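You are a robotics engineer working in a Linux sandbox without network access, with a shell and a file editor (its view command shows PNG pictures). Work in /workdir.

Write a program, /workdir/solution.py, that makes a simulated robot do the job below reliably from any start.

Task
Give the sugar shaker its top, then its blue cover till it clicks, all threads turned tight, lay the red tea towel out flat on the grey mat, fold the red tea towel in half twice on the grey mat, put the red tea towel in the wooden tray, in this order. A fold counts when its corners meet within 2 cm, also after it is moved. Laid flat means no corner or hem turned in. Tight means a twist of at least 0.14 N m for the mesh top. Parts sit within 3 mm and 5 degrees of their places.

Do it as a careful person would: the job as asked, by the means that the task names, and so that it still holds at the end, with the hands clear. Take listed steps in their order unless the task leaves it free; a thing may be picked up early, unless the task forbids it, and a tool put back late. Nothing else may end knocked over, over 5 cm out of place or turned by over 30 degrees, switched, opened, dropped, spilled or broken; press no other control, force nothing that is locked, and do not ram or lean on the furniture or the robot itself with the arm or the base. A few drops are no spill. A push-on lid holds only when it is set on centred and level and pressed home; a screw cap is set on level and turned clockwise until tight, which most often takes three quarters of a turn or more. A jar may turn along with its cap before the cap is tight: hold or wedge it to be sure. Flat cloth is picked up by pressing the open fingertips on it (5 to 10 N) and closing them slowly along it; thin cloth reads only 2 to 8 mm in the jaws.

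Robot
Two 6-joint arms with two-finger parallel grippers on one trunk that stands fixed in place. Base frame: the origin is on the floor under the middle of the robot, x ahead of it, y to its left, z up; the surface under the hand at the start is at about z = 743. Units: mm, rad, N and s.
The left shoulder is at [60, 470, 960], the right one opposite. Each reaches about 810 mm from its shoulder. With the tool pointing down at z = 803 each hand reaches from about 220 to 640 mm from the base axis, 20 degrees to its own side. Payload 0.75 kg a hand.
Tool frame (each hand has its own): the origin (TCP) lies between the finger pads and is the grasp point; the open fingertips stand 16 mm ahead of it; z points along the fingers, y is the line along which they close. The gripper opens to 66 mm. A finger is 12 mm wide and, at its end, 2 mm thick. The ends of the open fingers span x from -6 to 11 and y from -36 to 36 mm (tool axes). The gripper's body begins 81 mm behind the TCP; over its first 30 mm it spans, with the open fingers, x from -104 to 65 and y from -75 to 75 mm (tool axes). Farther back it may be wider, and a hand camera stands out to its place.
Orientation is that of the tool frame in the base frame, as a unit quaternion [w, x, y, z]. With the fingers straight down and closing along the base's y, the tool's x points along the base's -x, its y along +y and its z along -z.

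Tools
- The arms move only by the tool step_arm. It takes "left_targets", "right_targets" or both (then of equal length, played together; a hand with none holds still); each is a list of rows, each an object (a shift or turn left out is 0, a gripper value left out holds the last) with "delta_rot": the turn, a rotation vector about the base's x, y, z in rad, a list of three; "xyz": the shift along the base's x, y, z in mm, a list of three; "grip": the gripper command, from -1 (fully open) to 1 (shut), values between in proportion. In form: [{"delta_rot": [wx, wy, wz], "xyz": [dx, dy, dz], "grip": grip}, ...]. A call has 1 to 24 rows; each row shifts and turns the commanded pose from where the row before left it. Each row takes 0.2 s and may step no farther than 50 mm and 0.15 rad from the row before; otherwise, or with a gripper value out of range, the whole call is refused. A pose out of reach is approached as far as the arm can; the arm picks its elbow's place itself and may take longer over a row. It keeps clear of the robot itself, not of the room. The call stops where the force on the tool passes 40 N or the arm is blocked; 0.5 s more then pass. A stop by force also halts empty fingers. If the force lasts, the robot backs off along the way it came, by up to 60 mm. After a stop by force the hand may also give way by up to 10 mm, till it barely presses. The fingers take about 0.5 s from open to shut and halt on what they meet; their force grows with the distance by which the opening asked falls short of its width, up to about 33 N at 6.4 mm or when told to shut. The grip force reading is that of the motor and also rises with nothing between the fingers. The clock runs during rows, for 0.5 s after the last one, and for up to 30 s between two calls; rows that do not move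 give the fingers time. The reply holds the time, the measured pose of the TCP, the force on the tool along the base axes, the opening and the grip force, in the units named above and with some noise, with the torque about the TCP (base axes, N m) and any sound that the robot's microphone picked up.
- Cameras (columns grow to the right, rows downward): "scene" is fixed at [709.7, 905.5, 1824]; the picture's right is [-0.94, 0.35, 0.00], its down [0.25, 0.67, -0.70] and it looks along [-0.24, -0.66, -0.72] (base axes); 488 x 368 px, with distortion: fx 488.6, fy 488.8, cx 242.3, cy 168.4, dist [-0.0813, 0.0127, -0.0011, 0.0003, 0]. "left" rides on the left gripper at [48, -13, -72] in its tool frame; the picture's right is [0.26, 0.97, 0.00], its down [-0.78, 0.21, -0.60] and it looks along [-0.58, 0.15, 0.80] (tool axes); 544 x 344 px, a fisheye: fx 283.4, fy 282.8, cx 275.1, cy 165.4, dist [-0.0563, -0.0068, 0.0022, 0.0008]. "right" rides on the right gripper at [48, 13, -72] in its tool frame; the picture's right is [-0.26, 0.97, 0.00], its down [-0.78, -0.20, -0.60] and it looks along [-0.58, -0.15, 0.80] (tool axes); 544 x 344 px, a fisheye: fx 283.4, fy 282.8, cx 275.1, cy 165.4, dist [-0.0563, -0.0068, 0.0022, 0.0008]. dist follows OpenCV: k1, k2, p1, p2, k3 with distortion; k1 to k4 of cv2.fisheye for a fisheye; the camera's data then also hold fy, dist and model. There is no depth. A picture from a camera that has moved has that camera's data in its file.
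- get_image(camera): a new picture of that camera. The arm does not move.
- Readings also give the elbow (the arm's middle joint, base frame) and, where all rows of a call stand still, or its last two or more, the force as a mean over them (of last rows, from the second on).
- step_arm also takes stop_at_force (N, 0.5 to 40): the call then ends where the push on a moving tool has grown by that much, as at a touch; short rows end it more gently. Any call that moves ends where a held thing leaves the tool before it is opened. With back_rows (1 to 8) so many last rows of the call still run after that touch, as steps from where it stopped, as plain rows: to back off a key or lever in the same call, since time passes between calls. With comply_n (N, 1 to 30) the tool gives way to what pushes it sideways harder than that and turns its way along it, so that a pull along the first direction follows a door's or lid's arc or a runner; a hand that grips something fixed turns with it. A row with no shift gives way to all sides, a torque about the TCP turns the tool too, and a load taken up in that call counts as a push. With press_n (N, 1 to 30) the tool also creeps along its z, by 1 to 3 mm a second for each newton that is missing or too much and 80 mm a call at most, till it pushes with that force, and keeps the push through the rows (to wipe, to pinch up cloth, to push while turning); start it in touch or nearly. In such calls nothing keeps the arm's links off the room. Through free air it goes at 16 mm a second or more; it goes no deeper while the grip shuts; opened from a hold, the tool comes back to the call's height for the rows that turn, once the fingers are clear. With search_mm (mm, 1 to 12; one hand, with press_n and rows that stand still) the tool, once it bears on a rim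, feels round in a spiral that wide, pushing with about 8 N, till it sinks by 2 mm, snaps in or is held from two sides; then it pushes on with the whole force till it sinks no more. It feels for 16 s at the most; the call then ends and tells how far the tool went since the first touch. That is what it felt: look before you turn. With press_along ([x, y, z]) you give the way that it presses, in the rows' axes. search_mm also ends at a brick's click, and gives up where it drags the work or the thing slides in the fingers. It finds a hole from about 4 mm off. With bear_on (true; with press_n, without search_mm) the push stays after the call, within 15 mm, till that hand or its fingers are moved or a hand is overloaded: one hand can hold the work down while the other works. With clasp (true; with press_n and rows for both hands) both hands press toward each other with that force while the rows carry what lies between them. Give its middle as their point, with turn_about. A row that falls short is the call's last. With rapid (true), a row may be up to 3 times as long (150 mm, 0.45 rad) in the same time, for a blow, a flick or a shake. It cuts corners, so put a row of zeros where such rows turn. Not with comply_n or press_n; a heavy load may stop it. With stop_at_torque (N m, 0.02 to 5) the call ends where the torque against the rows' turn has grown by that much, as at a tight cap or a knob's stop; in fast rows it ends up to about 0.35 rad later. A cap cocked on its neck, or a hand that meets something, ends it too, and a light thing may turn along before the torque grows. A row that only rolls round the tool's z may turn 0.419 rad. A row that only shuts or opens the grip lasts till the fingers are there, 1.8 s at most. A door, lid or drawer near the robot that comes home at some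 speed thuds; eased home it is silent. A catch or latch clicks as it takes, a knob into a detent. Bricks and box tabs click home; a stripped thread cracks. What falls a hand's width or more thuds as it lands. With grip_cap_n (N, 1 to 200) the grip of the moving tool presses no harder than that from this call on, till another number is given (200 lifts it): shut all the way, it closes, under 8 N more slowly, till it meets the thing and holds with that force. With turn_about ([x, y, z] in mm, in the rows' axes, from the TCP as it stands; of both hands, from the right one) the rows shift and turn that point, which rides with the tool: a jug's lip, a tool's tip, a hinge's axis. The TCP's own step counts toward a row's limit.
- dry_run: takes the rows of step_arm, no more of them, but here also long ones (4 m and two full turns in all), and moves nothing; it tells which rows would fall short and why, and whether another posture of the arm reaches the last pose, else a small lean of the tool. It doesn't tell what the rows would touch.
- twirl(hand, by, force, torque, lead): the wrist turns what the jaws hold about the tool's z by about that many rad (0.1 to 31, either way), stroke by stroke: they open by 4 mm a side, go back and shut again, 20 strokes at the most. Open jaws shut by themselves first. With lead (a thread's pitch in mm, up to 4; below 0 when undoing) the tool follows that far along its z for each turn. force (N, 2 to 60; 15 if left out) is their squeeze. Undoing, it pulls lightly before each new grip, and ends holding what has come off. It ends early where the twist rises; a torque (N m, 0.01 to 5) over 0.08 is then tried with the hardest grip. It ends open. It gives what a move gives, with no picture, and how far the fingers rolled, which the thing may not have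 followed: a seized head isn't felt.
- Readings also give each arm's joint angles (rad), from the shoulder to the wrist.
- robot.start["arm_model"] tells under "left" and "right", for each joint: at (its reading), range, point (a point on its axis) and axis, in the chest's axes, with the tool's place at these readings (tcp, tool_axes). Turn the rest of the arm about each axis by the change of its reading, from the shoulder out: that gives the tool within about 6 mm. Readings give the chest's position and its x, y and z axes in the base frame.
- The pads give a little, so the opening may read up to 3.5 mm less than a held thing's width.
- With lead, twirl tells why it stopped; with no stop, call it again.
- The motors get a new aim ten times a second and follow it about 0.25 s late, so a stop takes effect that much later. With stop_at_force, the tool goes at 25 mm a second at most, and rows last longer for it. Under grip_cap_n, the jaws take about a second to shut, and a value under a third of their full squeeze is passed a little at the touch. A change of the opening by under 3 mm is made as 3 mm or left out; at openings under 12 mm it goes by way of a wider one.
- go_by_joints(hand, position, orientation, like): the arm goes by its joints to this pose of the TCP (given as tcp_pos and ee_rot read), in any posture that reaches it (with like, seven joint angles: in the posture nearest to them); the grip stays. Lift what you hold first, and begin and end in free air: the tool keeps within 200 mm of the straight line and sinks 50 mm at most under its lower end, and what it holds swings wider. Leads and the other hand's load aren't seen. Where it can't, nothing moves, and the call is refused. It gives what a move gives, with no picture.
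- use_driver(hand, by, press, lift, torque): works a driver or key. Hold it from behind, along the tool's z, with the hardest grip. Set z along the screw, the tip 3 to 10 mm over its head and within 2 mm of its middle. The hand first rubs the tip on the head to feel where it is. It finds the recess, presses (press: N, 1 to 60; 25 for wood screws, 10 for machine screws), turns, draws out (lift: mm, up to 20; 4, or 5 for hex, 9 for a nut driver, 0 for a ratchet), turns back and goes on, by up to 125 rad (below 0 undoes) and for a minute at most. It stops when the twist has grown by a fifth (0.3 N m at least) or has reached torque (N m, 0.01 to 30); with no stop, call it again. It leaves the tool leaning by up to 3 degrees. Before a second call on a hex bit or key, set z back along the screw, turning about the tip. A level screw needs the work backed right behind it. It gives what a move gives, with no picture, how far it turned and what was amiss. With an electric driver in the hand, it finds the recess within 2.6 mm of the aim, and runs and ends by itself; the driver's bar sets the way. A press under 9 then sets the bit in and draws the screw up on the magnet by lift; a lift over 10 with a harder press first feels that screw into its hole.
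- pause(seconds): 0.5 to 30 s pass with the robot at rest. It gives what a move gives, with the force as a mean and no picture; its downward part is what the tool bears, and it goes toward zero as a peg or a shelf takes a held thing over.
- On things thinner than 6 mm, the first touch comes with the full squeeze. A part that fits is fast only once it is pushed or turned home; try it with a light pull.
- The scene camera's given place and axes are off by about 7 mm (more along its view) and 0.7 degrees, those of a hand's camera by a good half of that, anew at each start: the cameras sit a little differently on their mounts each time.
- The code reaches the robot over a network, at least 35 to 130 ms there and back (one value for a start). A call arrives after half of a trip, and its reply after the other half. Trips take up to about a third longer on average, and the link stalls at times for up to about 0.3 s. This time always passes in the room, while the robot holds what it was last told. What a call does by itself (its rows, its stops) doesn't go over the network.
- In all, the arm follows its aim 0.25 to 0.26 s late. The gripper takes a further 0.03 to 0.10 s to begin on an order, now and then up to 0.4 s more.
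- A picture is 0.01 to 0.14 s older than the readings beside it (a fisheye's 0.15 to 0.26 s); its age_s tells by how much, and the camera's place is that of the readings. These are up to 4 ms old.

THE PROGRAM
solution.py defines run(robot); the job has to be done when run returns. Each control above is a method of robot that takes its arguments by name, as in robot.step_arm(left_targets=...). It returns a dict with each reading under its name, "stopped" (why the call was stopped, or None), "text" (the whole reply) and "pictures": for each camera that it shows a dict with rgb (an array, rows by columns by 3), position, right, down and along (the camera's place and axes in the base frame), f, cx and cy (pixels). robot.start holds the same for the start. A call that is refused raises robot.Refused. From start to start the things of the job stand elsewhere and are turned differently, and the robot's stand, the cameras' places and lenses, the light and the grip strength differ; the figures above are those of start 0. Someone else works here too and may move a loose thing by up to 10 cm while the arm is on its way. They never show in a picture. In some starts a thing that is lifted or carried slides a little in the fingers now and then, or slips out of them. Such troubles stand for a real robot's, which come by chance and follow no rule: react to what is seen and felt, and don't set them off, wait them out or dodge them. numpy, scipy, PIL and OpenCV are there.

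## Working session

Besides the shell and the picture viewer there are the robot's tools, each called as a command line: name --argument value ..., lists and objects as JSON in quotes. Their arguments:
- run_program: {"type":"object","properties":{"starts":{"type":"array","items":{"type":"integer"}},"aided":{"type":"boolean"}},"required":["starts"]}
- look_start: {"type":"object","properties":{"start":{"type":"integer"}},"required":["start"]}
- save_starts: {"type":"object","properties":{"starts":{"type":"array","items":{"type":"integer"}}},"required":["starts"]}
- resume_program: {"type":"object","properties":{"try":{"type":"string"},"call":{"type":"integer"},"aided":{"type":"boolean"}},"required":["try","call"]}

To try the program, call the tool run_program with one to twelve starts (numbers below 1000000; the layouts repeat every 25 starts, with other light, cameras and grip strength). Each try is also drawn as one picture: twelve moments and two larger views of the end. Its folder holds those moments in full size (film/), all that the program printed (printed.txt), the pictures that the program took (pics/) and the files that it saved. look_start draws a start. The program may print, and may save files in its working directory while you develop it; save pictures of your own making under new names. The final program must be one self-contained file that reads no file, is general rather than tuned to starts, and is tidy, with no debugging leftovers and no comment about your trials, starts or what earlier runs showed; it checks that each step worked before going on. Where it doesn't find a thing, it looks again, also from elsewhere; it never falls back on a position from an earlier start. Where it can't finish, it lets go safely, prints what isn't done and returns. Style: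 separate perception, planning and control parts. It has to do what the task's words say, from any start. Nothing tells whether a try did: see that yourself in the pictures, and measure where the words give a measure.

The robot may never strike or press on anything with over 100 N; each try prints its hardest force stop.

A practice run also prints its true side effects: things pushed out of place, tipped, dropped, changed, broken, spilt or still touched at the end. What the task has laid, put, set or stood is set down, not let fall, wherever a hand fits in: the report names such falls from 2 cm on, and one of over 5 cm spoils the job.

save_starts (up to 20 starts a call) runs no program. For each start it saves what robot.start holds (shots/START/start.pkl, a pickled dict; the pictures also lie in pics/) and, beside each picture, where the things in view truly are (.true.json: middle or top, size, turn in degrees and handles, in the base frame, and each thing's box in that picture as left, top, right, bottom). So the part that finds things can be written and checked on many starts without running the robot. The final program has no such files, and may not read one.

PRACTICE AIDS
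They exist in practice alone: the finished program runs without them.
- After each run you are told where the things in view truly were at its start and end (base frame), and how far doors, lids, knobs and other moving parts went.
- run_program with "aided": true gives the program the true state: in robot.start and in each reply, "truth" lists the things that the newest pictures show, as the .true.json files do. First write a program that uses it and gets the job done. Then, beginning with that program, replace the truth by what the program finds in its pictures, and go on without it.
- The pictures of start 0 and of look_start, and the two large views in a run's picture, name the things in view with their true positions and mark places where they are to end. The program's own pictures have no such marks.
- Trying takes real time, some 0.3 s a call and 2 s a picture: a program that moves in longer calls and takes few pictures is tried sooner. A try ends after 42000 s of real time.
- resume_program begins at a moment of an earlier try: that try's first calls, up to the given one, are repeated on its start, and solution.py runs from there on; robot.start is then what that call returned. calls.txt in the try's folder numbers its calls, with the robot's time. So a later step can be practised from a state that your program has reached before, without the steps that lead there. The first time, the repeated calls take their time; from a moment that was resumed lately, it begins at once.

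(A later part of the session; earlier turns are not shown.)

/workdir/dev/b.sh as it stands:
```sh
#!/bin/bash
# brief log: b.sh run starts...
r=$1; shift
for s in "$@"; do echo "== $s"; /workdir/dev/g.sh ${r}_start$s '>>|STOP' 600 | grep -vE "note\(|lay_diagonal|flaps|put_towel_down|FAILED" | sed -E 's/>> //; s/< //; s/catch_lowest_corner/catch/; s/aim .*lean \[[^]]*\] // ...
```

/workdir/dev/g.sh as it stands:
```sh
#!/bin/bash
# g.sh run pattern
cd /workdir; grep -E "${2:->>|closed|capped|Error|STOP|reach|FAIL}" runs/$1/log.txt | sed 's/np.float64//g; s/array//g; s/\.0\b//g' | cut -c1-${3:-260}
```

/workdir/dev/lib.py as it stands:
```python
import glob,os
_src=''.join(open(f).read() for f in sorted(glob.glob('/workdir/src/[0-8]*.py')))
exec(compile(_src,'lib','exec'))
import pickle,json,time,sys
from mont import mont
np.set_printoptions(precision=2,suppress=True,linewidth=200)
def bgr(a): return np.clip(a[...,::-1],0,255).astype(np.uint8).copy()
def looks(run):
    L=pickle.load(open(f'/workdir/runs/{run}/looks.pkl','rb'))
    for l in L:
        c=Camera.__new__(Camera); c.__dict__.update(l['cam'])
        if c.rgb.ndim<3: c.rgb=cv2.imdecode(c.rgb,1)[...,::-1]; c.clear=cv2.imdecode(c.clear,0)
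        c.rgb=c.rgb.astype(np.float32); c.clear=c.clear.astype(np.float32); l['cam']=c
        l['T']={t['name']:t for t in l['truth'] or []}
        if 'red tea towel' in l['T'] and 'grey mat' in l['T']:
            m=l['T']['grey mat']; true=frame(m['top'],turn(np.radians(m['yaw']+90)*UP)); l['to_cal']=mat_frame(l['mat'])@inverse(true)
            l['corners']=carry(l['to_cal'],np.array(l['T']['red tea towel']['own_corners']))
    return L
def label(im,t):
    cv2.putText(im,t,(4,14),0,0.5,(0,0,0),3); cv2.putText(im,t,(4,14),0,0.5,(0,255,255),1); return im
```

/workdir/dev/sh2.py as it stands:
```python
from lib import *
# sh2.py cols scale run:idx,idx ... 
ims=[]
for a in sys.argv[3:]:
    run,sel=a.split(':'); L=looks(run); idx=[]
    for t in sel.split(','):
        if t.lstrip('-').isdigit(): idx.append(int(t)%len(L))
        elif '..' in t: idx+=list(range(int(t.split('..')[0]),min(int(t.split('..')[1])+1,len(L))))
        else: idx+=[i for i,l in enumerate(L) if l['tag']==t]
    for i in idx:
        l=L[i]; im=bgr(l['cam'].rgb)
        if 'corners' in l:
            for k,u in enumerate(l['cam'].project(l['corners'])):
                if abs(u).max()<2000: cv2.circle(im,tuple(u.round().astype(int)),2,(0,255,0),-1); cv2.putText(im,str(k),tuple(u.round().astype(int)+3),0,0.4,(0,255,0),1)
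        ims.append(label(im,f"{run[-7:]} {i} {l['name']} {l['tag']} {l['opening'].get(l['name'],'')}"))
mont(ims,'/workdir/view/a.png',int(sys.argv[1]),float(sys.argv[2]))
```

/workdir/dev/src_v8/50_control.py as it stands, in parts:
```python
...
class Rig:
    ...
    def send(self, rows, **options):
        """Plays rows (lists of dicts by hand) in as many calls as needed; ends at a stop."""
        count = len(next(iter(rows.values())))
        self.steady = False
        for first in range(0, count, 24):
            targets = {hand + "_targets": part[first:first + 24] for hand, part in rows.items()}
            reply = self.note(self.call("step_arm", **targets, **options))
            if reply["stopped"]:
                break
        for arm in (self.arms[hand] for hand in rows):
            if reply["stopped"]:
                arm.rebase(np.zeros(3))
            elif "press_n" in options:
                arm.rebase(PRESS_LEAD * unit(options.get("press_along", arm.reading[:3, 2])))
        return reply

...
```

run_program --starts '[12,15,16,19,21,126,128,132,135,136,137,138]' --aided true

```text
start 12: the program ran to its end; ended at 444 s after 270 calls; force stops 0; side effects: none; picture: runs/062_start12/film.png
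truly, at the start (base frame, mm): shaker can middle [699.0, -238.0, 781.0], turned -120.0 degrees; mesh top middle [630.0, -412.0, 750.0], turned -67.0 degrees; blue cover middle [736.0, 317.0, 746.0], turned -56.0 degrees; red tea towel middle [428.0, 441.0, 762.0], its own corners [[390.0, 415.0, 742.0], [424.0, 327.0, 741.0], [496.0, 342.0, 770.0], [512.0, 543.0, 741.0]], 26% lying open; grey mat top [443.0, 40.0, 743.0], turned -90.0 degrees; linen tray top [407.0, -376.0, 745.0], turned -85.0 degrees; tea towel middle [68.0, 1048.0, 913.0], its own corners [[-46.0, 881.0, 911.0], [-41.0, 883.0, 913.0], [-42.0, 890.0, 914.0], [-42.0, 894.0, 916.0]], 26% lying open; wooden tray middle [407.0, -376.0, 752.0], turned -85.0 degrees
truly, at the end (base frame, mm): shaker can middle [699.0, -238.0, 781.0], turned -120.0 degrees; mesh top middle [630.0, -412.0, 750.0], turned -67.0 degrees; blue cover middle [736.0, 317.0, 746.0], turned -56.0 degrees; red tea towel middle [391.0, -428.0, 754.0], its own corners [[277.0, -442.0, 767.0], [280.0, -441.0, 766.0], [276.0, -418.0, 759.0], [277.0, -419.0, 760.0]], 26% lying open; grey mat top [443.0, 40.0, 743.0], turned -90.0 degrees; linen tray top [407.0, -376.0, 745.0], turned -85.0 degrees; wooden tray middle [407.0, -376.0, 752.0], turned -85.0 degrees
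EXC Failure('the folded towel does not lie within the tray')

start 15: the program ran to its end; ended at 152 s after 102 calls; force stops 0; side effects: red towel is still touched; picture: runs/062_start15/film.png
truly, at the start (base frame, mm): shaker can middle [699.0, -345.0, 781.0], turned -62.0 degrees; mesh top middle [674.0, -456.0, 750.0], turned -102.0 degrees; blue cover middle [594.0, 268.0, 746.0], turned -63.0 degrees; red tea towel middle [428.0, 341.0, 762.0], its own corners [[390.0, 315.0, 742.0], [424.0, 227.0, 741.0], [496.0, 242.0, 770.0], [512.0, 443.0, 741.0]], 26% lying open; grey mat top [443.0, -60.0, 743.0], turned -90.0 degrees; linen tray top [419.0, -444.0, 745.0], turned -93.0 degrees; wooden tray middle [419.0, -444.0, 752.0], turned -93.0 degrees
truly, at the end (base frame, mm): shaker can middle [699.0, -345.0, 781.0], turned -62.0 degrees; mesh top middle [674.0, -456.0, 750.0], turned -102.0 degrees; blue cover middle [594.0, 268.0, 746.0], turned -63.0 degrees; red tea towel middle [377.0, -23.0, 1072.0], its own corners [[388.0, 16.0, 1317.0], [312.0, 41.0, 1088.0], [373.0, -58.0, 835.0], [441.0, -27.0, 927.0]], 9% lying open; grey mat top [443.0, -60.0, 743.0], turned -90.0 degrees; linen tray top [419.0, -444.0, 745.0], turned -93.0 degrees
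EXC Failure("the hanging towel's lowest corner was missed")

start 16: the program ran to its end; ended at 367 s after 229 calls; force stops 0; side effects: none; picture: runs/062_start16/film.png
truly, at the start (base frame, mm): shaker can middle [717.0, -352.0, 781.0], turned -85.0 degrees; mesh top middle [639.0, -351.0, 750.0], turned -95.0 degrees; blue cover middle [575.0, 277.0, 746.0], turned -89.0 degrees; red tea towel middle [428.0, 341.0, 762.0], its own corners [[390.0, 316.0, 742.0], [424.0, 228.0, 741.0], [496.0, 242.0, 770.0], [512.0, 443.0, 741.0]], 26% lying open; grey mat top [443.0, -60.0, 743.0], turned -90.0 degrees; linen tray top [414.0, -444.0, 745.0], turned -85.0 degrees; wooden tray middle [414.0, -444.0, 752.0], turned -85.0 degrees
truly, at the end (base frame, mm): shaker can middle [717.0, -352.0, 781.0], turned -85.0 degrees; mesh top middle [639.0, -351.0, 750.0], turned -95.0 degrees; blue cover middle [575.0, 277.0, 746.0], turned -89.0 degrees; red tea towel middle [414.0, -466.0, 749.0], its own corners [[310.0, -423.0, 752.0], [303.0, -426.0, 751.0], [302.0, -428.0, 749.0], [297.0, -427.0, 747.0]], 26% lying open; grey mat top [443.0, -60.0, 743.0], turned -90.0 degrees; linen tray top [419.0, -446.0, 745.0], turned -85.0 degrees; wooden tray middle [419.0, -446.0, 752.0], turned -85.0 degrees

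start 19: the program ran to its end; ended at 323 s after 207 calls; force stops 0; side effects: none; picture: runs/062_start19/film.png
truly, at the start (base frame, mm): shaker can middle [636.0, -298.0, 781.0], turned -121.0 degrees; mesh top middle [736.0, -350.0, 750.0], turned -62.0 degrees; blue cover middle [707.0, 240.0, 746.0], turned -79.0 degrees; red tea towel middle [428.0, 441.0, 762.0], its own corners [[390.0, 415.0, 742.0], [424.0, 327.0, 741.0], [496.0, 342.0, 770.0], [512.0, 543.0, 741.0]], 26% lying open; grey mat top [443.0, 40.0, 743.0], turned -90.0 degrees; linen tray top [423.0, -376.0, 745.0], turned -89.0 degrees; wooden tray middle [423.0, -376.0, 752.0], turned -89.0 degrees; tea towel middle [68.0, 1048.0, 913.0], its own corners [[-46.0, 881.0, 911.0], [-41.0, 883.0, 913.0], [-42.0, 890.0, 914.0], [-42.0, 894.0, 916.0]], 26% lying open
truly, at the end (base frame, mm): shaker can middle [636.0, -298.0, 781.0], turned -121.0 degrees; mesh top middle [736.0, -350.0, 750.0], turned -62.0 degrees; blue cover middle [707.0, 240.0, 746.0], turned -79.0 degrees; red tea towel middle [400.0, 32.0, 745.0], its own corners [[557.0, -158.0, 744.0], [339.0, -171.0, 749.0], [325.0, 218.0, 762.0], [485.0, 209.0, 744.0]], 84% lying open; grey mat top [443.0, 40.0, 743.0], turned -90.0 degrees; linen tray top [423.0, -376.0, 745.0], turned -89.0 degrees; wooden tray middle [423.0, -376.0, 752.0], turned -89.0 degrees
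EXC TypeError("'NoneType' object is not subscriptable")

start 21: the program ran to its end; ended at 427 s after 274 calls; force stops 0; side effects: none; picture: runs/062_start21/film.png
truly, at the start (base frame, mm): shaker can middle [643.0, -390.0, 781.0], turned -58.0 degrees; mesh top middle [677.0, -487.0, 750.0], turned -103.0 degrees; blue cover middle [694.0, 235.0, 746.0], turned -61.0 degrees; red tea towel middle [428.0, 341.0, 762.0], its own corners [[390.0, 315.0, 742.0], [424.0, 227.0, 741.0], [496.0, 242.0, 770.0], [512.0, 443.0, 741.0]], 26% lying open; grey mat top [443.0, -60.0, 743.0], turned -90.0 degrees; linen tray top [408.0, -450.0, 745.0], turned -99.0 degrees; tea towel middle [68.0, 948.0, 913.0], its own corners [[-46.0, 781.0, 911.0], [-41.0, 783.0, 913.0], [-42.0, 790.0, 914.0], [-42.0, 794.0, 916.0]], 26% lying open; wooden tray middle [408.0, -450.0, 752.0], turned -99.0 degrees
truly, at the end (base frame, mm): shaker can middle [643.0, -390.0, 781.0], turned -58.0 degrees; mesh top middle [677.0, -487.0, 750.0], turned -103.0 degrees; blue cover middle [694.0, 235.0, 746.0], turned -61.0 degrees; red tea towel middle [406.0, -468.0, 749.0], its own corners [[308.0, -401.0, 750.0], [310.0, -400.0, 751.0], [310.0, -400.0, 746.0], [309.0, -401.0, 747.0]], 25% lying open; grey mat top [443.0, -60.0, 743.0], turned -90.0 degrees; linen tray top [414.0, -453.0, 745.0], turned -99.0 degrees; wooden tray middle [414.0, -453.0, 752.0], turned -99.0 degrees

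start 126: the program ran to its end; ended at 341 s after 222 calls; force stops 0; side effects: none; picture: runs/062_start126/film.png
truly, at the start (base frame, mm): shaker can middle [684.0, -273.0, 781.0], turned -67.0 degrees; mesh top middle [651.0, -395.0, 750.0], turned -125.0 degrees; blue cover middle [712.0, 242.0, 746.0], turned -71.0 degrees; red tea towel middle [428.0, 441.0, 762.0], its own corners [[390.0, 415.0, 742.0], [424.0, 327.0, 741.0], [496.0, 342.0, 770.0], [512.0, 543.0, 741.0]], 26% lying open; grey mat top [443.0, 40.0, 743.0], turned -90.0 degrees; linen tray top [411.0, -356.0, 745.0], turned -89.0 degrees; tea towel middle [68.0, 1048.0, 913.0], its own corners [[-46.0, 881.0, 911.0], [-41.0, 883.0, 913.0], [-42.0, 890.0, 914.0], [-42.0, 894.0, 916.0]], 26% lying open
truly, at the end (base frame, mm): shaker can middle [684.0, -273.0, 781.0], turned -67.0 degrees; mesh top middle [651.0, -395.0, 750.0], turned -125.0 degrees; blue cover middle [712.0, 242.0, 746.0], turned -71.0 degrees; red tea towel middle [390.0, -370.0, 748.0], its own corners [[284.0, -323.0, 756.0], [279.0, -322.0, 752.0], [283.0, -325.0, 748.0], [280.0, -324.0, 746.0]], 26% lying open; grey mat top [443.0, 40.0, 743.0], turned -90.0 degrees; linen tray top [411.0, -356.0, 745.0], turned -89.0 degrees; wooden tray middle [411.0, -356.0, 752.0], turned -89.0 degrees

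start 128: the program ran to its end; ended at 332 s after 213 calls; force stops 0; side effects: none; picture: runs/062_start128/film.png
truly, at the start (base frame, mm): shaker can middle [628.0, -389.0, 781.0], turned -90.0 degrees; mesh top middle [660.0, -480.0, 750.0], turned -121.0 degrees; blue cover middle [703.0, 241.0, 746.0], turned -70.0 degrees; red tea towel middle [428.0, 341.0, 762.0], its own corners [[390.0, 315.0, 742.0], [424.0, 227.0, 741.0], [496.0, 242.0, 770.0], [512.0, 443.0, 741.0]], 26% lying open; grey mat top [443.0, -60.0, 743.0], turned -90.0 degrees; linen tray top [422.0, -446.0, 745.0], turned -89.0 degrees; tea towel middle [68.0, 948.0, 913.0], its own corners [[-46.0, 781.0, 911.0], [-41.0, 783.0, 913.0], [-42.0, 790.0, 914.0], [-42.0, 794.0, 916.0]], 26% lying open; wooden tray middle [422.0, -446.0, 752.0], turned -89.0 degrees
truly, at the end (base frame, mm): shaker can middle [628.0, -389.0, 781.0], turned -90.0 degrees; mesh top middle [660.0, -480.0, 750.0], turned -121.0 degrees; blue cover middle [703.0, 241.0, 746.0], turned -70.0 degrees; red tea towel middle [416.0, -29.0, 747.0], its own corners [[278.0, -213.0, 744.0], [517.0, -190.0, 744.0], [565.0, 173.0, 744.0], [282.0, 161.0, 745.0]], 87% lying open; grey mat top [443.0, -60.0, 743.0], turned -90.0 degrees; linen tray top [422.0, -446.0, 745.0], turned -89.0 degrees; wooden tray middle [422.0, -446.0, 752.0], turned -89.0 degrees
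EXC TypeError("'NoneType' object is not subscriptable")

start 132: the program ran to its end; ended at 122 s after 82 calls; force stops 0; side effects: red towel is still touched; picture: runs/062_start132/film.png
truly, at the start (base frame, mm): shaker can middle [717.0, -346.0, 781.0], turned -123.0 degrees; mesh top middle [654.0, -431.0, 750.0], turned -84.0 degrees; blue cover middle [570.0, 299.0, 746.0], turned -76.0 degrees; red tea towel middle [428.0, 341.0, 762.0], its own corners [[390.0, 315.0, 742.0], [424.0, 227.0, 741.0], [496.0, 242.0, 770.0], [512.0, 443.0, 741.0]], 26% lying open; grey mat top [443.0, -60.0, 743.0], turned -90.0 degrees; linen tray top [402.0, -469.0, 745.0], turned -86.0 degrees; wooden tray middle [402.0, -469.0, 752.0], turned -86.0 degrees; tea towel middle [68.0, 948.0, 913.0], its own corners [[-46.0, 781.0, 911.0], [-41.0, 783.0, 913.0], [-42.0, 790.0, 914.0], [-42.0, 794.0, 916.0]], 26% lying open
truly, at the end (base frame, mm): shaker can middle [717.0, -346.0, 781.0], turned -123.0 degrees; mesh top middle [654.0, -431.0, 750.0], turned -84.0 degrees; blue cover middle [570.0, 299.0, 746.0], turned -76.0 degrees; red tea towel middle [387.0, 6.0, 1019.0], its own corners [[395.0, -172.0, 1145.0], [324.0, 5.0, 999.0], [392.0, 197.0, 1121.0], [359.0, 107.0, 880.0]], 24% lying open; grey mat top [443.0, -60.0, 743.0], turned -90.0 degrees; linen tray top [402.0, -469.0, 745.0], turned -86.0 degrees
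EXC Failure('the towel slipped out of the fingers')

start 135: the program ran to its end; ended at 448 s after 270 calls; force stops 0; side effects: none; picture: runs/062_start135/film.png
truly, at the start (base frame, mm): shaker can middle [689.0, -367.0, 781.0], turned -113.0 degrees; mesh top middle [706.0, -465.0, 750.0], turned -90.0 degrees; blue cover middle [607.0, 295.0, 746.0], turned -61.0 degrees; red tea towel middle [428.0, 341.0, 762.0], its own corners [[390.0, 315.0, 742.0], [424.0, 227.0, 741.0], [496.0, 242.0, 770.0], [512.0, 443.0, 741.0]], 26% lying open; grey mat top [443.0, -60.0, 743.0], turned -90.0 degrees; linen tray top [408.0, -473.0, 745.0], turned -100.0 degrees; tea towel middle [68.0, 948.0, 913.0], its own corners [[-46.0, 781.0, 911.0], [-41.0, 783.0, 913.0], [-42.0, 790.0, 914.0], [-42.0, 794.0, 916.0]], 26% lying open; wooden tray middle [408.0, -473.0, 752.0], turned -100.0 degrees
truly, at the end (base frame, mm): shaker can middle [689.0, -367.0, 781.0], turned -113.0 degrees; mesh top middle [706.0, -465.0, 750.0], turned -90.0 degrees; blue cover middle [607.0, 295.0, 746.0], turned -61.0 degrees; red tea towel middle [392.0, -489.0, 750.0], its own corners [[297.0, -422.0, 753.0], [305.0, -419.0, 757.0], [290.0, -420.0, 746.0], [291.0, -422.0, 749.0]], 26% lying open; grey mat top [443.0, -60.0, 743.0], turned -90.0 degrees; linen tray top [409.0, -473.0, 745.0], turned -100.0 degrees; wooden tray middle [409.0, -473.0, 752.0], turned -100.0 degrees

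start 136: the program ran to its end; ended at 369 s after 228 calls; force stops 0; side effects: red towel is still touched; picture: runs/062_start136/film.png
truly, at the start (base frame, mm): shaker can middle [625.0, -351.0, 781.0], turned -95.0 degrees; mesh top middle [605.0, -514.0, 750.0], turned -123.0 degrees; blue cover middle [568.0, 251.0, 746.0], turned -97.0 degrees; red tea towel middle [428.0, 341.0, 762.0], its own corners [[390.0, 315.0, 742.0], [424.0, 227.0, 741.0], [496.0, 242.0, 770.0], [512.0, 443.0, 741.0]], 26% lying open; grey mat top [443.0, -60.0, 743.0], turned -90.0 degrees; linen tray top [408.0, -452.0, 745.0], turned -91.0 degrees; wooden tray middle [408.0, -452.0, 752.0], turned -91.0 degrees
truly, at the end (base frame, mm): shaker can middle [625.0, -351.0, 781.0], turned -95.0 degrees; mesh top middle [605.0, -514.0, 750.0], turned -123.0 degrees; blue cover middle [568.0, 251.0, 746.0], turned -97.0 degrees; red tea towel middle [385.0, 6.0, 747.0], its own corners [[449.0, 110.0, 750.0], [445.0, 102.0, 763.0], [446.0, 103.0, 744.0], [447.0, 104.0, 746.0]], 26% lying open; grey mat top [443.0, -60.0, 743.0], turned -90.0 degrees; linen tray top [408.0, -452.0, 745.0], turned -91.0 degrees; wooden tray middle [408.0, -452.0, 752.0], turned -91.0 degrees; tea towel middle [68.0, 948.0, 913.0], its own corners [[-46.0, 781.0, 911.0], [-41.0, 783.0, 913.0], [-42.0, 790.0, 914.0], [-42.0, 794.0, 916.0]], 26% lying open
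EXC Failure('the fingers did not get the corner of the folded towel')

start 137: the program ran to its end; ended at 318 s after 198 calls; force stops 0; side effects: none; picture: runs/062_start137/film.png
truly, at the start (base frame, mm): shaker can middle [699.0, -238.0, 781.0], turned -120.0 degrees; mesh top middle [630.0, -412.0, 750.0], turned -67.0 degrees; blue cover middle [736.0, 317.0, 746.0], turned -56.0 degrees; red tea towel middle [428.0, 441.0, 762.0], its own corners [[390.0, 415.0, 742.0], [424.0, 327.0, 741.0], [496.0, 342.0, 770.0], [512.0, 543.0, 741.0]], 26% lying open; grey mat top [443.0, 40.0, 743.0], turned -90.0 degrees; linen tray top [407.0, -376.0, 745.0], turned -85.0 degrees; wooden tray middle [407.0, -376.0, 752.0], turned -85.0 degrees
truly, at the end (base frame, mm): shaker can middle [699.0, -238.0, 781.0], turned -120.0 degrees; mesh top middle [630.0, -412.0, 750.0], turned -67.0 degrees; blue cover middle [736.0, 317.0, 746.0], turned -56.0 degrees; red tea towel middle [409.0, -375.0, 750.0], its own corners [[312.0, -312.0, 748.0], [381.0, -352.0, 749.0], [315.0, -308.0, 746.0], [313.0, -342.0, 746.0]], 25% lying open; grey mat top [443.0, 40.0, 743.0], turned -90.0 degrees; linen tray top [407.0, -376.0, 745.0], turned -85.0 degrees; wooden tray middle [407.0, -376.0, 752.0], turned -85.0 degrees

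start 138: the program ran to its end; ended at 391 s after 232 calls; force stops 0; side effects: none; picture: runs/062_start138/film.png
truly, at the start (base frame, mm): shaker can middle [654.0, -432.0, 781.0], turned -89.0 degrees; mesh top middle [772.0, -417.0, 750.0], turned -102.0 degrees; blue cover middle [660.0, 257.0, 746.0], turned -61.0 degrees; red tea towel middle [478.0, 291.0, 762.0], its own corners [[440.0, 265.0, 742.0], [474.0, 177.0, 741.0], [546.0, 192.0, 770.0], [562.0, 393.0, 741.0]], 26% lying open; grey mat top [493.0, -110.0, 743.0], turned -90.0 degrees; linen tray top [463.0, -532.0, 745.0], turned -91.0 degrees; tea towel middle [118.0, 898.0, 913.0], its own corners [[4.0, 731.0, 911.0], [9.0, 733.0, 913.0], [8.0, 740.0, 914.0], [8.0, 744.0, 916.0]], 26% lying open; wooden tray middle [463.0, -532.0, 752.0], turned -91.0 degrees
truly, at the end (base frame, mm): shaker can middle [654.0, -432.0, 781.0], turned -89.0 degrees; mesh top middle [772.0, -417.0, 750.0], turned -102.0 degrees; blue cover middle [660.0, 257.0, 746.0], turned -61.0 degrees; red tea towel middle [463.0, -550.0, 749.0], its own corners [[361.0, -491.0, 751.0], [361.0, -490.0, 752.0], [359.0, -498.0, 747.0], [358.0, -500.0, 748.0]], 27% lying open; grey mat top [493.0, -110.0, 743.0], turned -90.0 degrees; linen tray top [463.0, -533.0, 745.0], turned -91.0 degrees; wooden tray middle [463.0, -533.0, 752.0], turned -91.0 degrees; tea towel middle [118.0, 898.0, 913.0], its own corners [[4.0, 731.0, 911.0], [9.0, 733.0, 913.0], [8.0, 740.0, 914.0], [8.0, 744.0, 916.0]], 26% lying open
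```

```bash
cd /workdir; W=120 dev/b.sh 062 12 15 16 19 21 126 128 132 135 136 137 138 | grep -vE "pinch|catch|pin_end|shovel|find_tray|STRIP"
```

```text
== 12
103 MODE 0 keeper ['left']
126 SURVEY miss 38 dent 42 [5,4,8,8] [[209,245],[412,381]] [236,400,183,415] top 772 open 0.8 spread 459.3
143 SURVEY miss 38 dent 39 [1,1,8,6] [[208,241],[386,393]] [228,403,179,389] top 771 open 0.77 spread 445.9
158 lay_by_hem -1
165 SURVEY miss 55 dent 38 [5,1,32,6] [[171,234],[404,386]] [205,391,145,410] top 765 open 0.77 spread 442.5
182 lay_by_hem 1
189 SURVEY miss 16 dent 16 [8,5,2,0] [[252,273],[407,411]] [277,413,257,407] top 760 open 0.95 spread 493.7
195 stretch_diagonal 
202 SURVEY miss 5 dent 9 [10,4,0,4] [[272,283],[408,413]] [286,414,276,410] top 752 open 0.99 spread 503.2
202 smooth_towel FLAT
208    . STOP (left hand): the held thing left the tool; the commanded pose is now the measured one
243 SURVEY  [1,4,7,5] [[143,152],[207,203]] [3,19,5,18] top 761 open 0.27 spread 21.5
270 SURVEY  [1,7,18,1] [[197,194],[134,145]] [3,24,2,24] top 778 open 0.26 spread 25.3
== 15
== 16
99 MODE 2 keeper ['right']
119 SURVEY miss 29 dent 32 [3,4,8,9] [[240,268],[413,392]] [270,414,212,393] top 771 open 0.9 spread 490.7
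125 stretch_diagonal 
132 SURVEY miss 9 dent 9 [3,7,70,2] [[283,284],[409,402]] [285,410,283,402] top 751 open 0.96 spread 506
148 lay_by_hem 1
155 SURVEY miss 7 dent 9 [5,1,0,2] [[281,276],[401,411]] [276,402,283,413] top 751 open 0.98 spread 497.3
155 smooth_towel FLAT
198 SURVEY  [2,3,2,0] [[143,152],[207,214]] [3,7,2,12] top 758 open 0.27 spread 12.4
227 SURVEY  [2,1,2,15] [[210,195],[142,144]] [8,3,5,14] top 767 open 0.26 spread 14.5
227 check_tray DONE
== 19
36    . STOP (left hand): the held thing left the tool; the commanded pose is now the measured one
102 MODE 0 keeper ['right']
124 SURVEY miss 29 dent 30 [6,1,5,6] [[229,245],[415,390]] [216,394,194,417] top 759 open 0.85 spread 457.6
130 stretch_diagonal 
137 SURVEY miss 33 dent 31 [11,4,4,4] [[225,242],[398,391]] [214,387,190,398] top 768 open 0.8 spread 450.4
153 lay_by_hem -1
160 SURVEY miss 51 dent 53 [1,2,11,2] [[201,249],[374,405]] [216,393,173,342] top 773 open 0.77 spread 433.7
177 lay_by_hem -1
184 SURVEY miss 36 dent 28 [1,3,3,1] [[228,241],[381,404]] [208,399,163,380] top 760 open 0.84 spread 443.2
200 lay_by_hem -1
207 SURVEY miss 44 dent 44 [3,2,3,1] [[193,247],[419,401]] [218,389,161,374] top 762 open 0.84 spread 442.2
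207 smooth_towel gave up
== 21
39    . STOP (left hand): the held thing left the tool; the commanded pose is now the measured one
144 MODE 1 keeper ['left']
162 SURVEY miss 28 dent 31 [6,2,7,13] [[234,268],[413,365]] [271,379,228,414] top 778 open 0.87 spread 469.8
168 stretch_diagonal 
175 SURVEY miss 19 dent 17 [8,2,4,8] [[273,272],[407,388]] [273,392,278,407] top 753 open 0.93 spread 501.8
181 stretch_diagonal 
188 SURVEY miss 8 dent 8 [8,3,5,6] [[278,278],[411,405]] [279,409,284,411] top 755 open 0.99 spread 506
195 stretch_diagonal 
202 SURVEY miss 3 dent 3 [6,4,4,1] [[280,284],[413,410]] [284,414,285,415] top 750 open 1 spread 506.9
202 smooth_towel FLAT
244 SURVEY  [10,2,9,2] [[136,151],[211,208]] [4,7,3,5] top 758 open 0.27 spread 7.3
272 SURVEY  [4,8,2,2] [[208,193],[132,146]] [2,5,2,3] top 777 open 0.25 spread 5
272 check_tray DONE
== 126
100 MODE 2 keeper ['right']
118 SURVEY miss 63 dent 48 [1,2,1,2] [[169,209],[411,371]] [200,410,154,365] top 777 open 0.69 spread 437.5
133 lay_by_hem 1
140 SURVEY miss 8 dent 11 [5,0,9,1] [[275,272],[406,401]] [275,405,277,405] top 757 open 0.97 spread 495.9
146 stretch_diagonal 
153 SURVEY miss 4 dent 5 [5,3,9,1] [[276,281],[412,406]] [283,412,281,408] top 757 open 0.99 spread 500.7
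153 smooth_towel FLAT
159    . STOP (right hand): the held thing left the tool; the commanded pose is now the measured one
192 SURVEY  [4,4,8,0] [[147,145],[209,205]] [7,9,26,32] top 758 open 0.27 spread 32.9
220 SURVEY  [4,3,2,1] [[203,203],[140,147]] [6,6,4,11] top 758 open 0.26 spread 10.8
220 check_tray DONE
== 128
130 MODE 0 keeper ['right']
152 SURVEY  [6,1,13,10] [[236,127],[380,383]] [128,379,216,388] top 773 open 0.62 spread 432.1
167 lay_by_hem -1
174 SURVEY  [5,9,14,8] [[224,124],[408,369]] [80,412,204,387] top 779 open 0.67 spread 420.7
189 lay_by_hem 1
196 SURVEY miss 33 dent 22 [9,26,1,1] [[279,253],[373,412]] [248,350,282,412] top 779 open 0.91 spread 494.3
213 SURVEY miss 31 dent 27 [6,34,2,5] [[280,259],[373,374]] [240,366,283,374] top 777 open 0.87 spread 481
213 smooth_towel gave up
== 132
== 135
101 MODE 2 keeper ['left']
119 SURVEY miss 36 dent 44 [2,9,4,4] [[285,227],[414,388]] [179,403,288,415] top 766 open 0.89 spread 491.5
137 SURVEY miss 50 dent 38 [1,14,3,2] [[277,194],[387,413]] [170,371,280,388] top 776 open 0.9 spread 485.6
153 lay_by_hem -1
160 SURVEY miss 53 dent 67 [2,3,8,1] [[273,213],[414,358]] [148,381,277,409] top 774 open 0.78 spread 466.8
176 lay_by_hem 1
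183 SURVEY miss 8 dent 10 [3,1,1,2] [[265,281],[407,406]] [283,409,269,407] top 753 open 0.97 spread 492.9
189 stretch_diagonal 
196 SURVEY miss 5 dent 7 [6,3,2,2] [[278,283],[408,410]] [285,411,282,406] top 752 open 0.99 spread 504.7
196 smooth_towel FLAT
240 SURVEY  [4,7,8,1] [[147,145],[206,214]] [8,17,2,8] top 759 open 0.26 spread 16.8
268 SURVEY  [2,18,4,4] [[212,193],[136,143]] [9,19,4,7] top 766 open 0.26 spread 18.6
268 check_tray DONE
== 136
130 MODE 0 keeper ['left']
152 SURVEY miss 14 dent 10 [5,2,9,3] [[266,272],[412,397]] [275,403,269,415] top 765 open 0.99 spread 500.5
158 stretch_diagonal 
165 SURVEY miss 8 dent 7 [8,3,7,4] [[279,282],[412,404]] [283,407,281,414] top 752 open 1 spread 507
171 stretch_diagonal 
178 SURVEY miss 7 dent 7 [4,6,7,3] [[278,283],[413,403]] [284,405,280,415] top 756 open 0.98 spread 505.7
178 smooth_towel FLAT
215 SURVEY  [1,3,10,2] [[145,150],[215,204]] [16,19,2,7] top 763 open 0.26 spread 19.1
225    . STOP (right hand): the held thing left the tool; the commanded pose is now the measured one
== 137
36    . STOP (left hand): the held thing left the tool; the commanded pose is now the measured one
99 MODE 1 keeper ['right']
117 SURVEY miss 13 dent 12 [3,2,3,3] [[272,275],[412,396]] [276,414,275,399] top 761 open 0.98 spread 499.8
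123 stretch_diagonal 
130 SURVEY miss 5 dent 6 [5,6,8,3] [[280,281],[410,409]] [282,413,283,409] top 750 open 0.99 spread 507.8
130 smooth_towel FLAT
136    . STOP (right hand): the held thing left the tool; the commanded pose is now the measured one
169 SURVEY  [10,3,9,1] [[136,153],[194,209]] [86,77,34,37] top 767 open 0.27 spread 86.1
196 SURVEY  [3,16,11,4] [[206,198],[144,130]] [80,79,34,30] top 769 open 0.25 spread 79.8
196 check_tray DONE
== 138
102 MODE 2 keeper ['left']
120 SURVEY miss 40 dent 58 [2,7,5,8] [[275,225],[413,359]] [200,368,281,417] top 779 open 0.82 spread 465.6
141 lay_by_hem 1
148 SURVEY miss 8 dent 10 [5,5,4,2] [[270,279],[401,410]] [279,412,272,404] top 753 open 0.97 spread 493.3
156 stretch_diagonal 
163 SURVEY miss 5 dent 6 [9,5,1,2] [[279,281],[408,411]] [283,413,283,409] top 751 open 1 spread 506.8
163 smooth_towel FLAT
202 SURVEY  [6,2,20,2] [[143,146],[207,211]] [4,14,2,12] top 759 open 0.28 spread 15.2
230 SURVEY  [2,3,3,10] [[202,199],[141,150]] [1,10,2,10] top 761 open 0.27 spread 11.2
230 check_tray DONE
```

```bash
cd /workdir/dev && python3 tops.py 4 1.3 '062_*:0' 062_start137:1 062_start126:1
```

```text
(no output)
```

View /workdir/view/a.png

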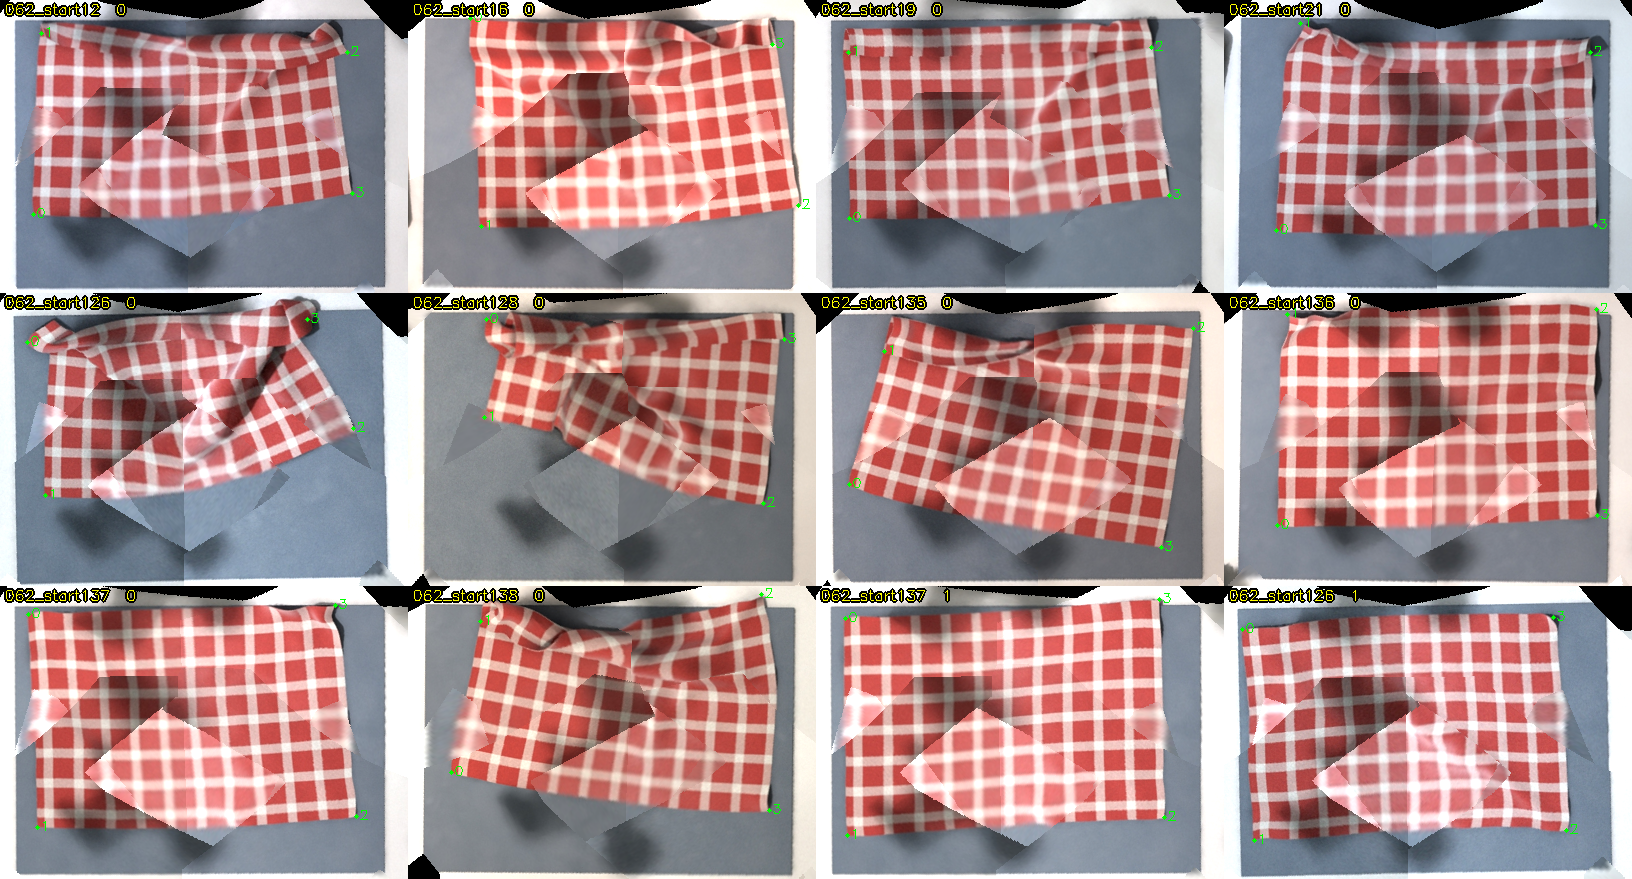

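```bash
cd /workdir; for s in 137:130:162 126:153:185 12:202:236; do IFS=: read a b c <<< "$s"; echo == $a; awk -v b=$b -v c=$c '{n=substr($1,2)+0} n>=b+4 && n<=c-8' runs/062_start$a/log.txt | grep -v "look " | sed -E 's/M\[[^]]*\] //g; s/step_arm//; s/, /,/g; s/ [0-9.]+s / /; s/press_along[^]]*\]//' | cut -c1-210; done
```

```text
== 137
[134 208s]    .   [2,2] l p[403.4,213.0,760.8] F[0.7,-0.1,5.8] w45.8 g0.1 r p[426.9,-166.3,762.8] F[0.3,2.3,8.8] w45.9 g0.1 
[135 209s]    .  {'press_n': 7.0,'} [3,3] l p[403.9,212.8,760.8] F[0.1,-0.4,10.6] w45.9 g0.3 r p[427.0,-166.3,762.7] F[0.6,4.0,12.4] w45.9 g0.1 
[136 214s]    .  {'press_n': 7.0,'} [12,12] l p[404.9,211.5,761.0] F[-1.1,0.9,4.1] w5.3 g0.0 r p[428.9,-167.8,762.9] F[4.6,6.1,4.4] w5.2 g0.0 stopped in row 9 (right hand): the held thing left the tool; the com
[137 220s]    .   [3,3] l p[405.0,211.7,761.1] F[-0.7,0.8,3.7] w2.7 g10.3 r p[429.2,-168.0,762.9] F[5.6,5.8,2.8] w2.7 g11.0 
[138 221s]    . pause {'seconds': 0.5} [] l p[405.0,211.7,761.1] F[-1.7,1.1,4.6] w2.7 g10.8 r p[429.2,-168.0,762.9] F[5.2,6.4,3.3] w2.7 g10.9 
[139 221s] >> < pinch True aim [array([404,216,745]),array([ 426,-165, 745])] lean [0.0,0.5] l:w2.7 tip[405 215 745] c3@123 r:w2.7 tip[ 431 -167  748] c0@121
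[140 225s]    .   [17,17] l p[522.6,79.1,909.9] F[-10.7,6.9,-1.2] w2.7 g10.7 r p[522.7,-296.7,912.0] F[-9.5,-4.4,-1.8] w2.7 g10.4 
[141 229s]    .   [13,13] l p[337.1,79.7,774.5] F[3.3,-6.7,-2.4] w2.7 g11.0 r p[340.1,-304.1,804.4] F[4.5,4.2,-2.7] w2.7 g10.8 
[142 230s]    .   [4,4] l p[318.5,80.4,761.7] F[0.7,-1.5,2.8] w2.7 g10.3 r p[321.8,-302.1,808.9] F[4.3,4.4,-2.8] w2.7 g11.0 
[143 230s] >> < fold_lengthwise STRIP TRUE [[399,-309,746],[440,-315,746],[450,89,744],[414,93,744]] [41,405,36,403] top 806.0 open 0.47 spread 409.7
[144 231s]    .   [1] l p[318.1,80.7,761.3] F[-0.1,-2.1,3.2] w14.7 g0.1 
[145 233s]    .   [5] l p[293.5,80.4,831.6] F[3.2,-5.4,-3.4] w14.7 g0.0 
[146 235s]    .   [9] l p[402.4,109.1,857.2] F[-6.3,6.5,-0.5] w66.0 g0.1 
[148 238s]    .   [9] l p[425.7,80.4,814.3] F[-7.6,3.8,0.8] w0.0 g18.4 
[149 239s]    .   [4] l p[425.8,78.2,778.1] F[-4.9,3.7,3.0] w0.0 g18.7 
[150 240s]    .   [2] l p[424.7,78.1,767.4] F[2.7,-0.3,3.3] w0.0 g18.9 
[151 242s]    .  {'press_n': 4.0,','bear_on': True} [3] l p[425.1,77.6,767.3] F[-1.3,2.1,8.6] w0.0 g18.5 
[152 243s]    . pause {'seconds': 0.5} [] l p[425.2,77.6,767.3] F[0.8,0.0,6.7] w0.0 g19.1 r p[321.0,-302.2,808.7] F[4.6,3.8,-3.2] w2.7 g10.2 
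[153 243s] >> < pin_end [420.  72. 752.]TRUE [[397,-309,746],[439,-315,746],[450,87,744],[414,91,744]] [42,403,36,401] top 806.0 open 0.47 spread 407.7
[154 246s]    .   [14] r p[420.2,-180.5,882.0] F[0.6,1.2,2.3] w2.7 g10.4 
== 126
[157 239s]    .   [2,2] l p[421.4,195.6,761.2] F[1.5,-0.8,3.9] w46.0 g0.1 r p[434.7,-178.0,766.5] F[-5.7,-7.1,8.1] w45.8 g0.1 
[158 240s]    .  {'press_n': 7.0,'} [3,3] l p[422.0,194.9,760.8] F[1.3,-0.1,12.3] w46.1 g0.5 r p[435.0,-177.8,766.4] F[-4.8,-5.2,10.2] w45.9 g0.1 
[159 244s]    .  {'press_n': 7.0,'} [12,12] l p[422.4,193.9,761.1] F[1.0,-0.5,6.1] w3.7 g0.1 r p[436.2,-177.8,767.0] F[-5.1,-6.8,0.4] w4.0 g0.1 stopped in row 9 (right hand): the held thing left the tool; the c
[160 246s]    .   [3,3] l p[422.6,193.8,761.1] F[-0.4,0.0,4.0] w2.5 g22.4 r p[436.3,-177.7,767.2] F[4.2,4.0,1.2] w2.2 g27.4 
[161 247s]    . pause {'seconds': 0.5} [] l p[422.6,193.8,761.1] F[-0.7,1.8,4.5] w2.5 g22.3 r p[436.3,-177.7,767.2] F[4.7,3.4,1.4] w2.2 g26.7 
[162 247s] >> < pinch True aim [array([420,211,745]),array([ 436,-171, 745])] lean [0.0,0.5] l:w2.5 tip[422 210 744] c3@118 r:w2.2 tip[ 437 -170  749] c0@125
[163 251s]    .   [16,16] l p[518.6,66.6,909.0] F[-11.4,8.8,-2.3] w2.5 g22.5 r p[523.6,-302.1,915.3] F[-10.7,-6.2,-1.8] w2.2 g27.0 
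[164 254s]    .   [12,12] l p[326.7,58.8,779.0] F[1.6,-5.6,-0.2] w2.5 g22.3 r p[351.0,-308.6,813.4] F[5.9,5.5,-3.0] w2.2 g26.9 
[165 256s]    .   [4,4] l p[308.8,57.8,770.3] F[1.2,-2.4,2.3] w2.5 g21.8 r p[328.7,-308.9,811.9] F[5.6,5.1,-3.9] w2.2 g27.3 
[166 256s] >> < fold_lengthwise STRIP TRUE [[430,-301,746],[446,-304,746],[449,92,748],[431,73,744]] [16,396,26,375] top 806.0 open 0.47 spread 396.2
[167 257s]    .   [1] l p[308.4,57.9,770.1] F[0.3,0.8,0.2] w14.5 g0.0 
[168 258s]    .   [5] l p[285.9,56.9,842.8] F[2.5,-5.3,-3.5] w14.5 g0.2 
[169 260s]    .   [8] l p[401.3,94.6,858.6] F[-6.1,6.7,-0.4] w66.0 g0.1 
[171 263s]    .   [9] l p[418.8,76.1,808.3] F[-6.9,3.7,1.7] w0.0 g21.0 
[172 264s]    .   [4] l p[417.1,75.3,771.7] F[-4.9,4.1,2.9] w0.0 g20.3 
[173 265s]    .   [2] l p[420.3,72.4,761.1] F[-0.2,1.2,2.8] w0.0 g20.8 
[174 266s]    .  {'press_n': 4.0,','bear_on': True} [3] l p[421.1,71.2,759.6] F[-5.9,4.7,8.1] w0.0 g20.9 
[175 267s]    . pause {'seconds': 0.5} [] l p[421.1,71.1,759.6] F[-3.9,3.6,7.5] w0.0 g20.9 r p[328.7,-308.8,811.9] F[5.2,5.5,-3.7] w2.2 g26.6 
[176 267s] >> < pin_end [425.  73. 751.]TRUE [[429,-301,746],[445,-304,746],[452,89,744],[433,71,743]] [16,393,26,373] top 806.0 open 0.47 spread 393.3
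[177 271s]    .   [14] r p[422.1,-186.1,887.1] F[0.8,1.4,2.6] w2.2 g27.2 
== 12
[206 324s]    .   [2,2] l p[450.3,219.3,761.4] F[2.3,-0.7,3.6] w45.9 g0.0 r p[433.3,-162.0,762.7] F[-7.0,-4.4,8.3] w45.7 g0.1 
[207 325s]    .  {'press_n': 7.0,'} [3,3] l p[451.5,218.9,760.9] F[-2.3,1.9,12.7] w46.1 g0.6 r p[433.7,-161.7,762.5] F[-5.8,-4.5,9.5] w45.7 g0.0 
[208 330s]    .  {'press_n': 7.0,'} [12,12] l p[452.2,217.8,760.7] F[1.4,-1.5,5.0] w5.1 g0.0 r p[435.7,-160.6,762.7] F[0.6,0.4,2.1] w2.7 g7.3 stopped in row 9 (left hand): the held thing left the tool; the comm
[209 341s]    .   [3,3] l p[452.2,217.7,760.8] F[1.8,-0.5,3.2] w2.2 g33.0 r p[435.8,-160.6,762.8] F[-1.5,-1.8,2.2] w2.6 g12.6 
[210 342s]    . pause {'seconds': 0.5} [] l p[452.2,217.7,760.8] F[0.9,-2.0,3.9] w2.2 g32.9 r p[435.8,-160.6,762.8] F[-1.2,-2.0,3.3] w2.6 g12.6 
[211 342s] >> < pinch True aim [array([450,222,745]),array([ 433,-161, 745])] lean [0.0,0.5] l:w2.2 tip[453 221 745] c3@121 r:w2.6 tip[ 437 -159  748] c1@124
[212 346s]    .   [17,17] l p[524.0,80.0,912.6] F[-10.7,7.5,-1.2] w2.2 g32.9 r p[522.0,-296.3,912.1] F[-8.5,-6.1,-1.2] w2.6 g12.9 
[213 349s]    .   [13,13] l p[337.8,80.5,773.3] F[2.7,-5.8,-2.9] w2.0 g32.6 r p[344.3,-301.7,811.1] F[4.6,3.9,-3.0] w2.6 g12.7 
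[214 351s]    .   [4,4] l p[318.9,78.7,765.7] F[2.0,-1.4,2.2] w2.0 g32.9 r p[321.2,-301.6,808.1] F[3.2,2.2,-3.3] w2.6 g12.9 
[215 351s] >> < fold_lengthwise STRIP TRUE [[441,-314,746],[360,-277,762],[447,87,744],[451,89,745]] [90,376,5,404] top 806.0 open 0.48 spread 404.2
[216 352s]    .   [1] l p[318.7,78.3,765.4] F[0.2,-1.9,1.3] w14.1 g0.0 
[217 354s]    .   [5] l p[293.3,79.2,831.3] F[3.7,-6.1,-3.0] w14.1 g0.0 
[218 356s]    .   [9] l p[401.5,107.2,860.5] F[-7.1,6.3,-0.4] w66.0 g0.0 
[220 359s]    .   [9] l p[426.9,82.0,813.8] F[-6.4,3.6,1.4] w0.0 g23.7 
[221 360s]    .   [4] l p[427.5,80.9,779.2] F[1.7,-1.9,2.1] w0.0 g23.7 
[222 361s]    .   [3] l p[426.2,82.4,776.1] F[-4.2,2.3,2.4] w0.0 g23.4 
[223 362s]    .   [1] l p[427.7,82.3,767.2] F[-5.6,4.1,3.0] w0.0 g23.7 
[224 363s]    .  {'press_n': 4.0,','bear_on': True} [3] l p[429.9,79.8,766.4] F[-5.6,4.2,7.8] w0.0 g22.9 
[225 364s]    . pause {'seconds': 0.5} [] l p[429.9,79.8,766.4] F[-5.1,5.1,7.1] w0.0 g23.4 r p[321.1,-301.6,808.1] F[3.8,3.2,-3.1] w2.6 g13.8 
[226 364s] >> < pin_end [425.  74. 750.]TRUE [[440,-314,746],[360,-277,762],[450,84,744],[453,86,745]] [90,374,4,401] top 806.0 open 0.48 spread 401.2
[227 368s]    .   [14] r p[415.9,-182.3,880.8] F[-1.0,-1.1,1.9] w2.6 g12.7 
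[228 372s]    .   [16] r p[369.0,61.8,797.2] F[-3.5,-7.1,1.6] w2.6 g12.6 
```

```bash
cd /workdir/dev && python3 sh2.py 4 0.8 062_start137:strip,pin,-10,-9 062_start126:strip,pin,-10,-9 062_start12:strip,pin,-10,-9 062_start136:strip,-5,-4,shovel
```

```text
(no output)
```

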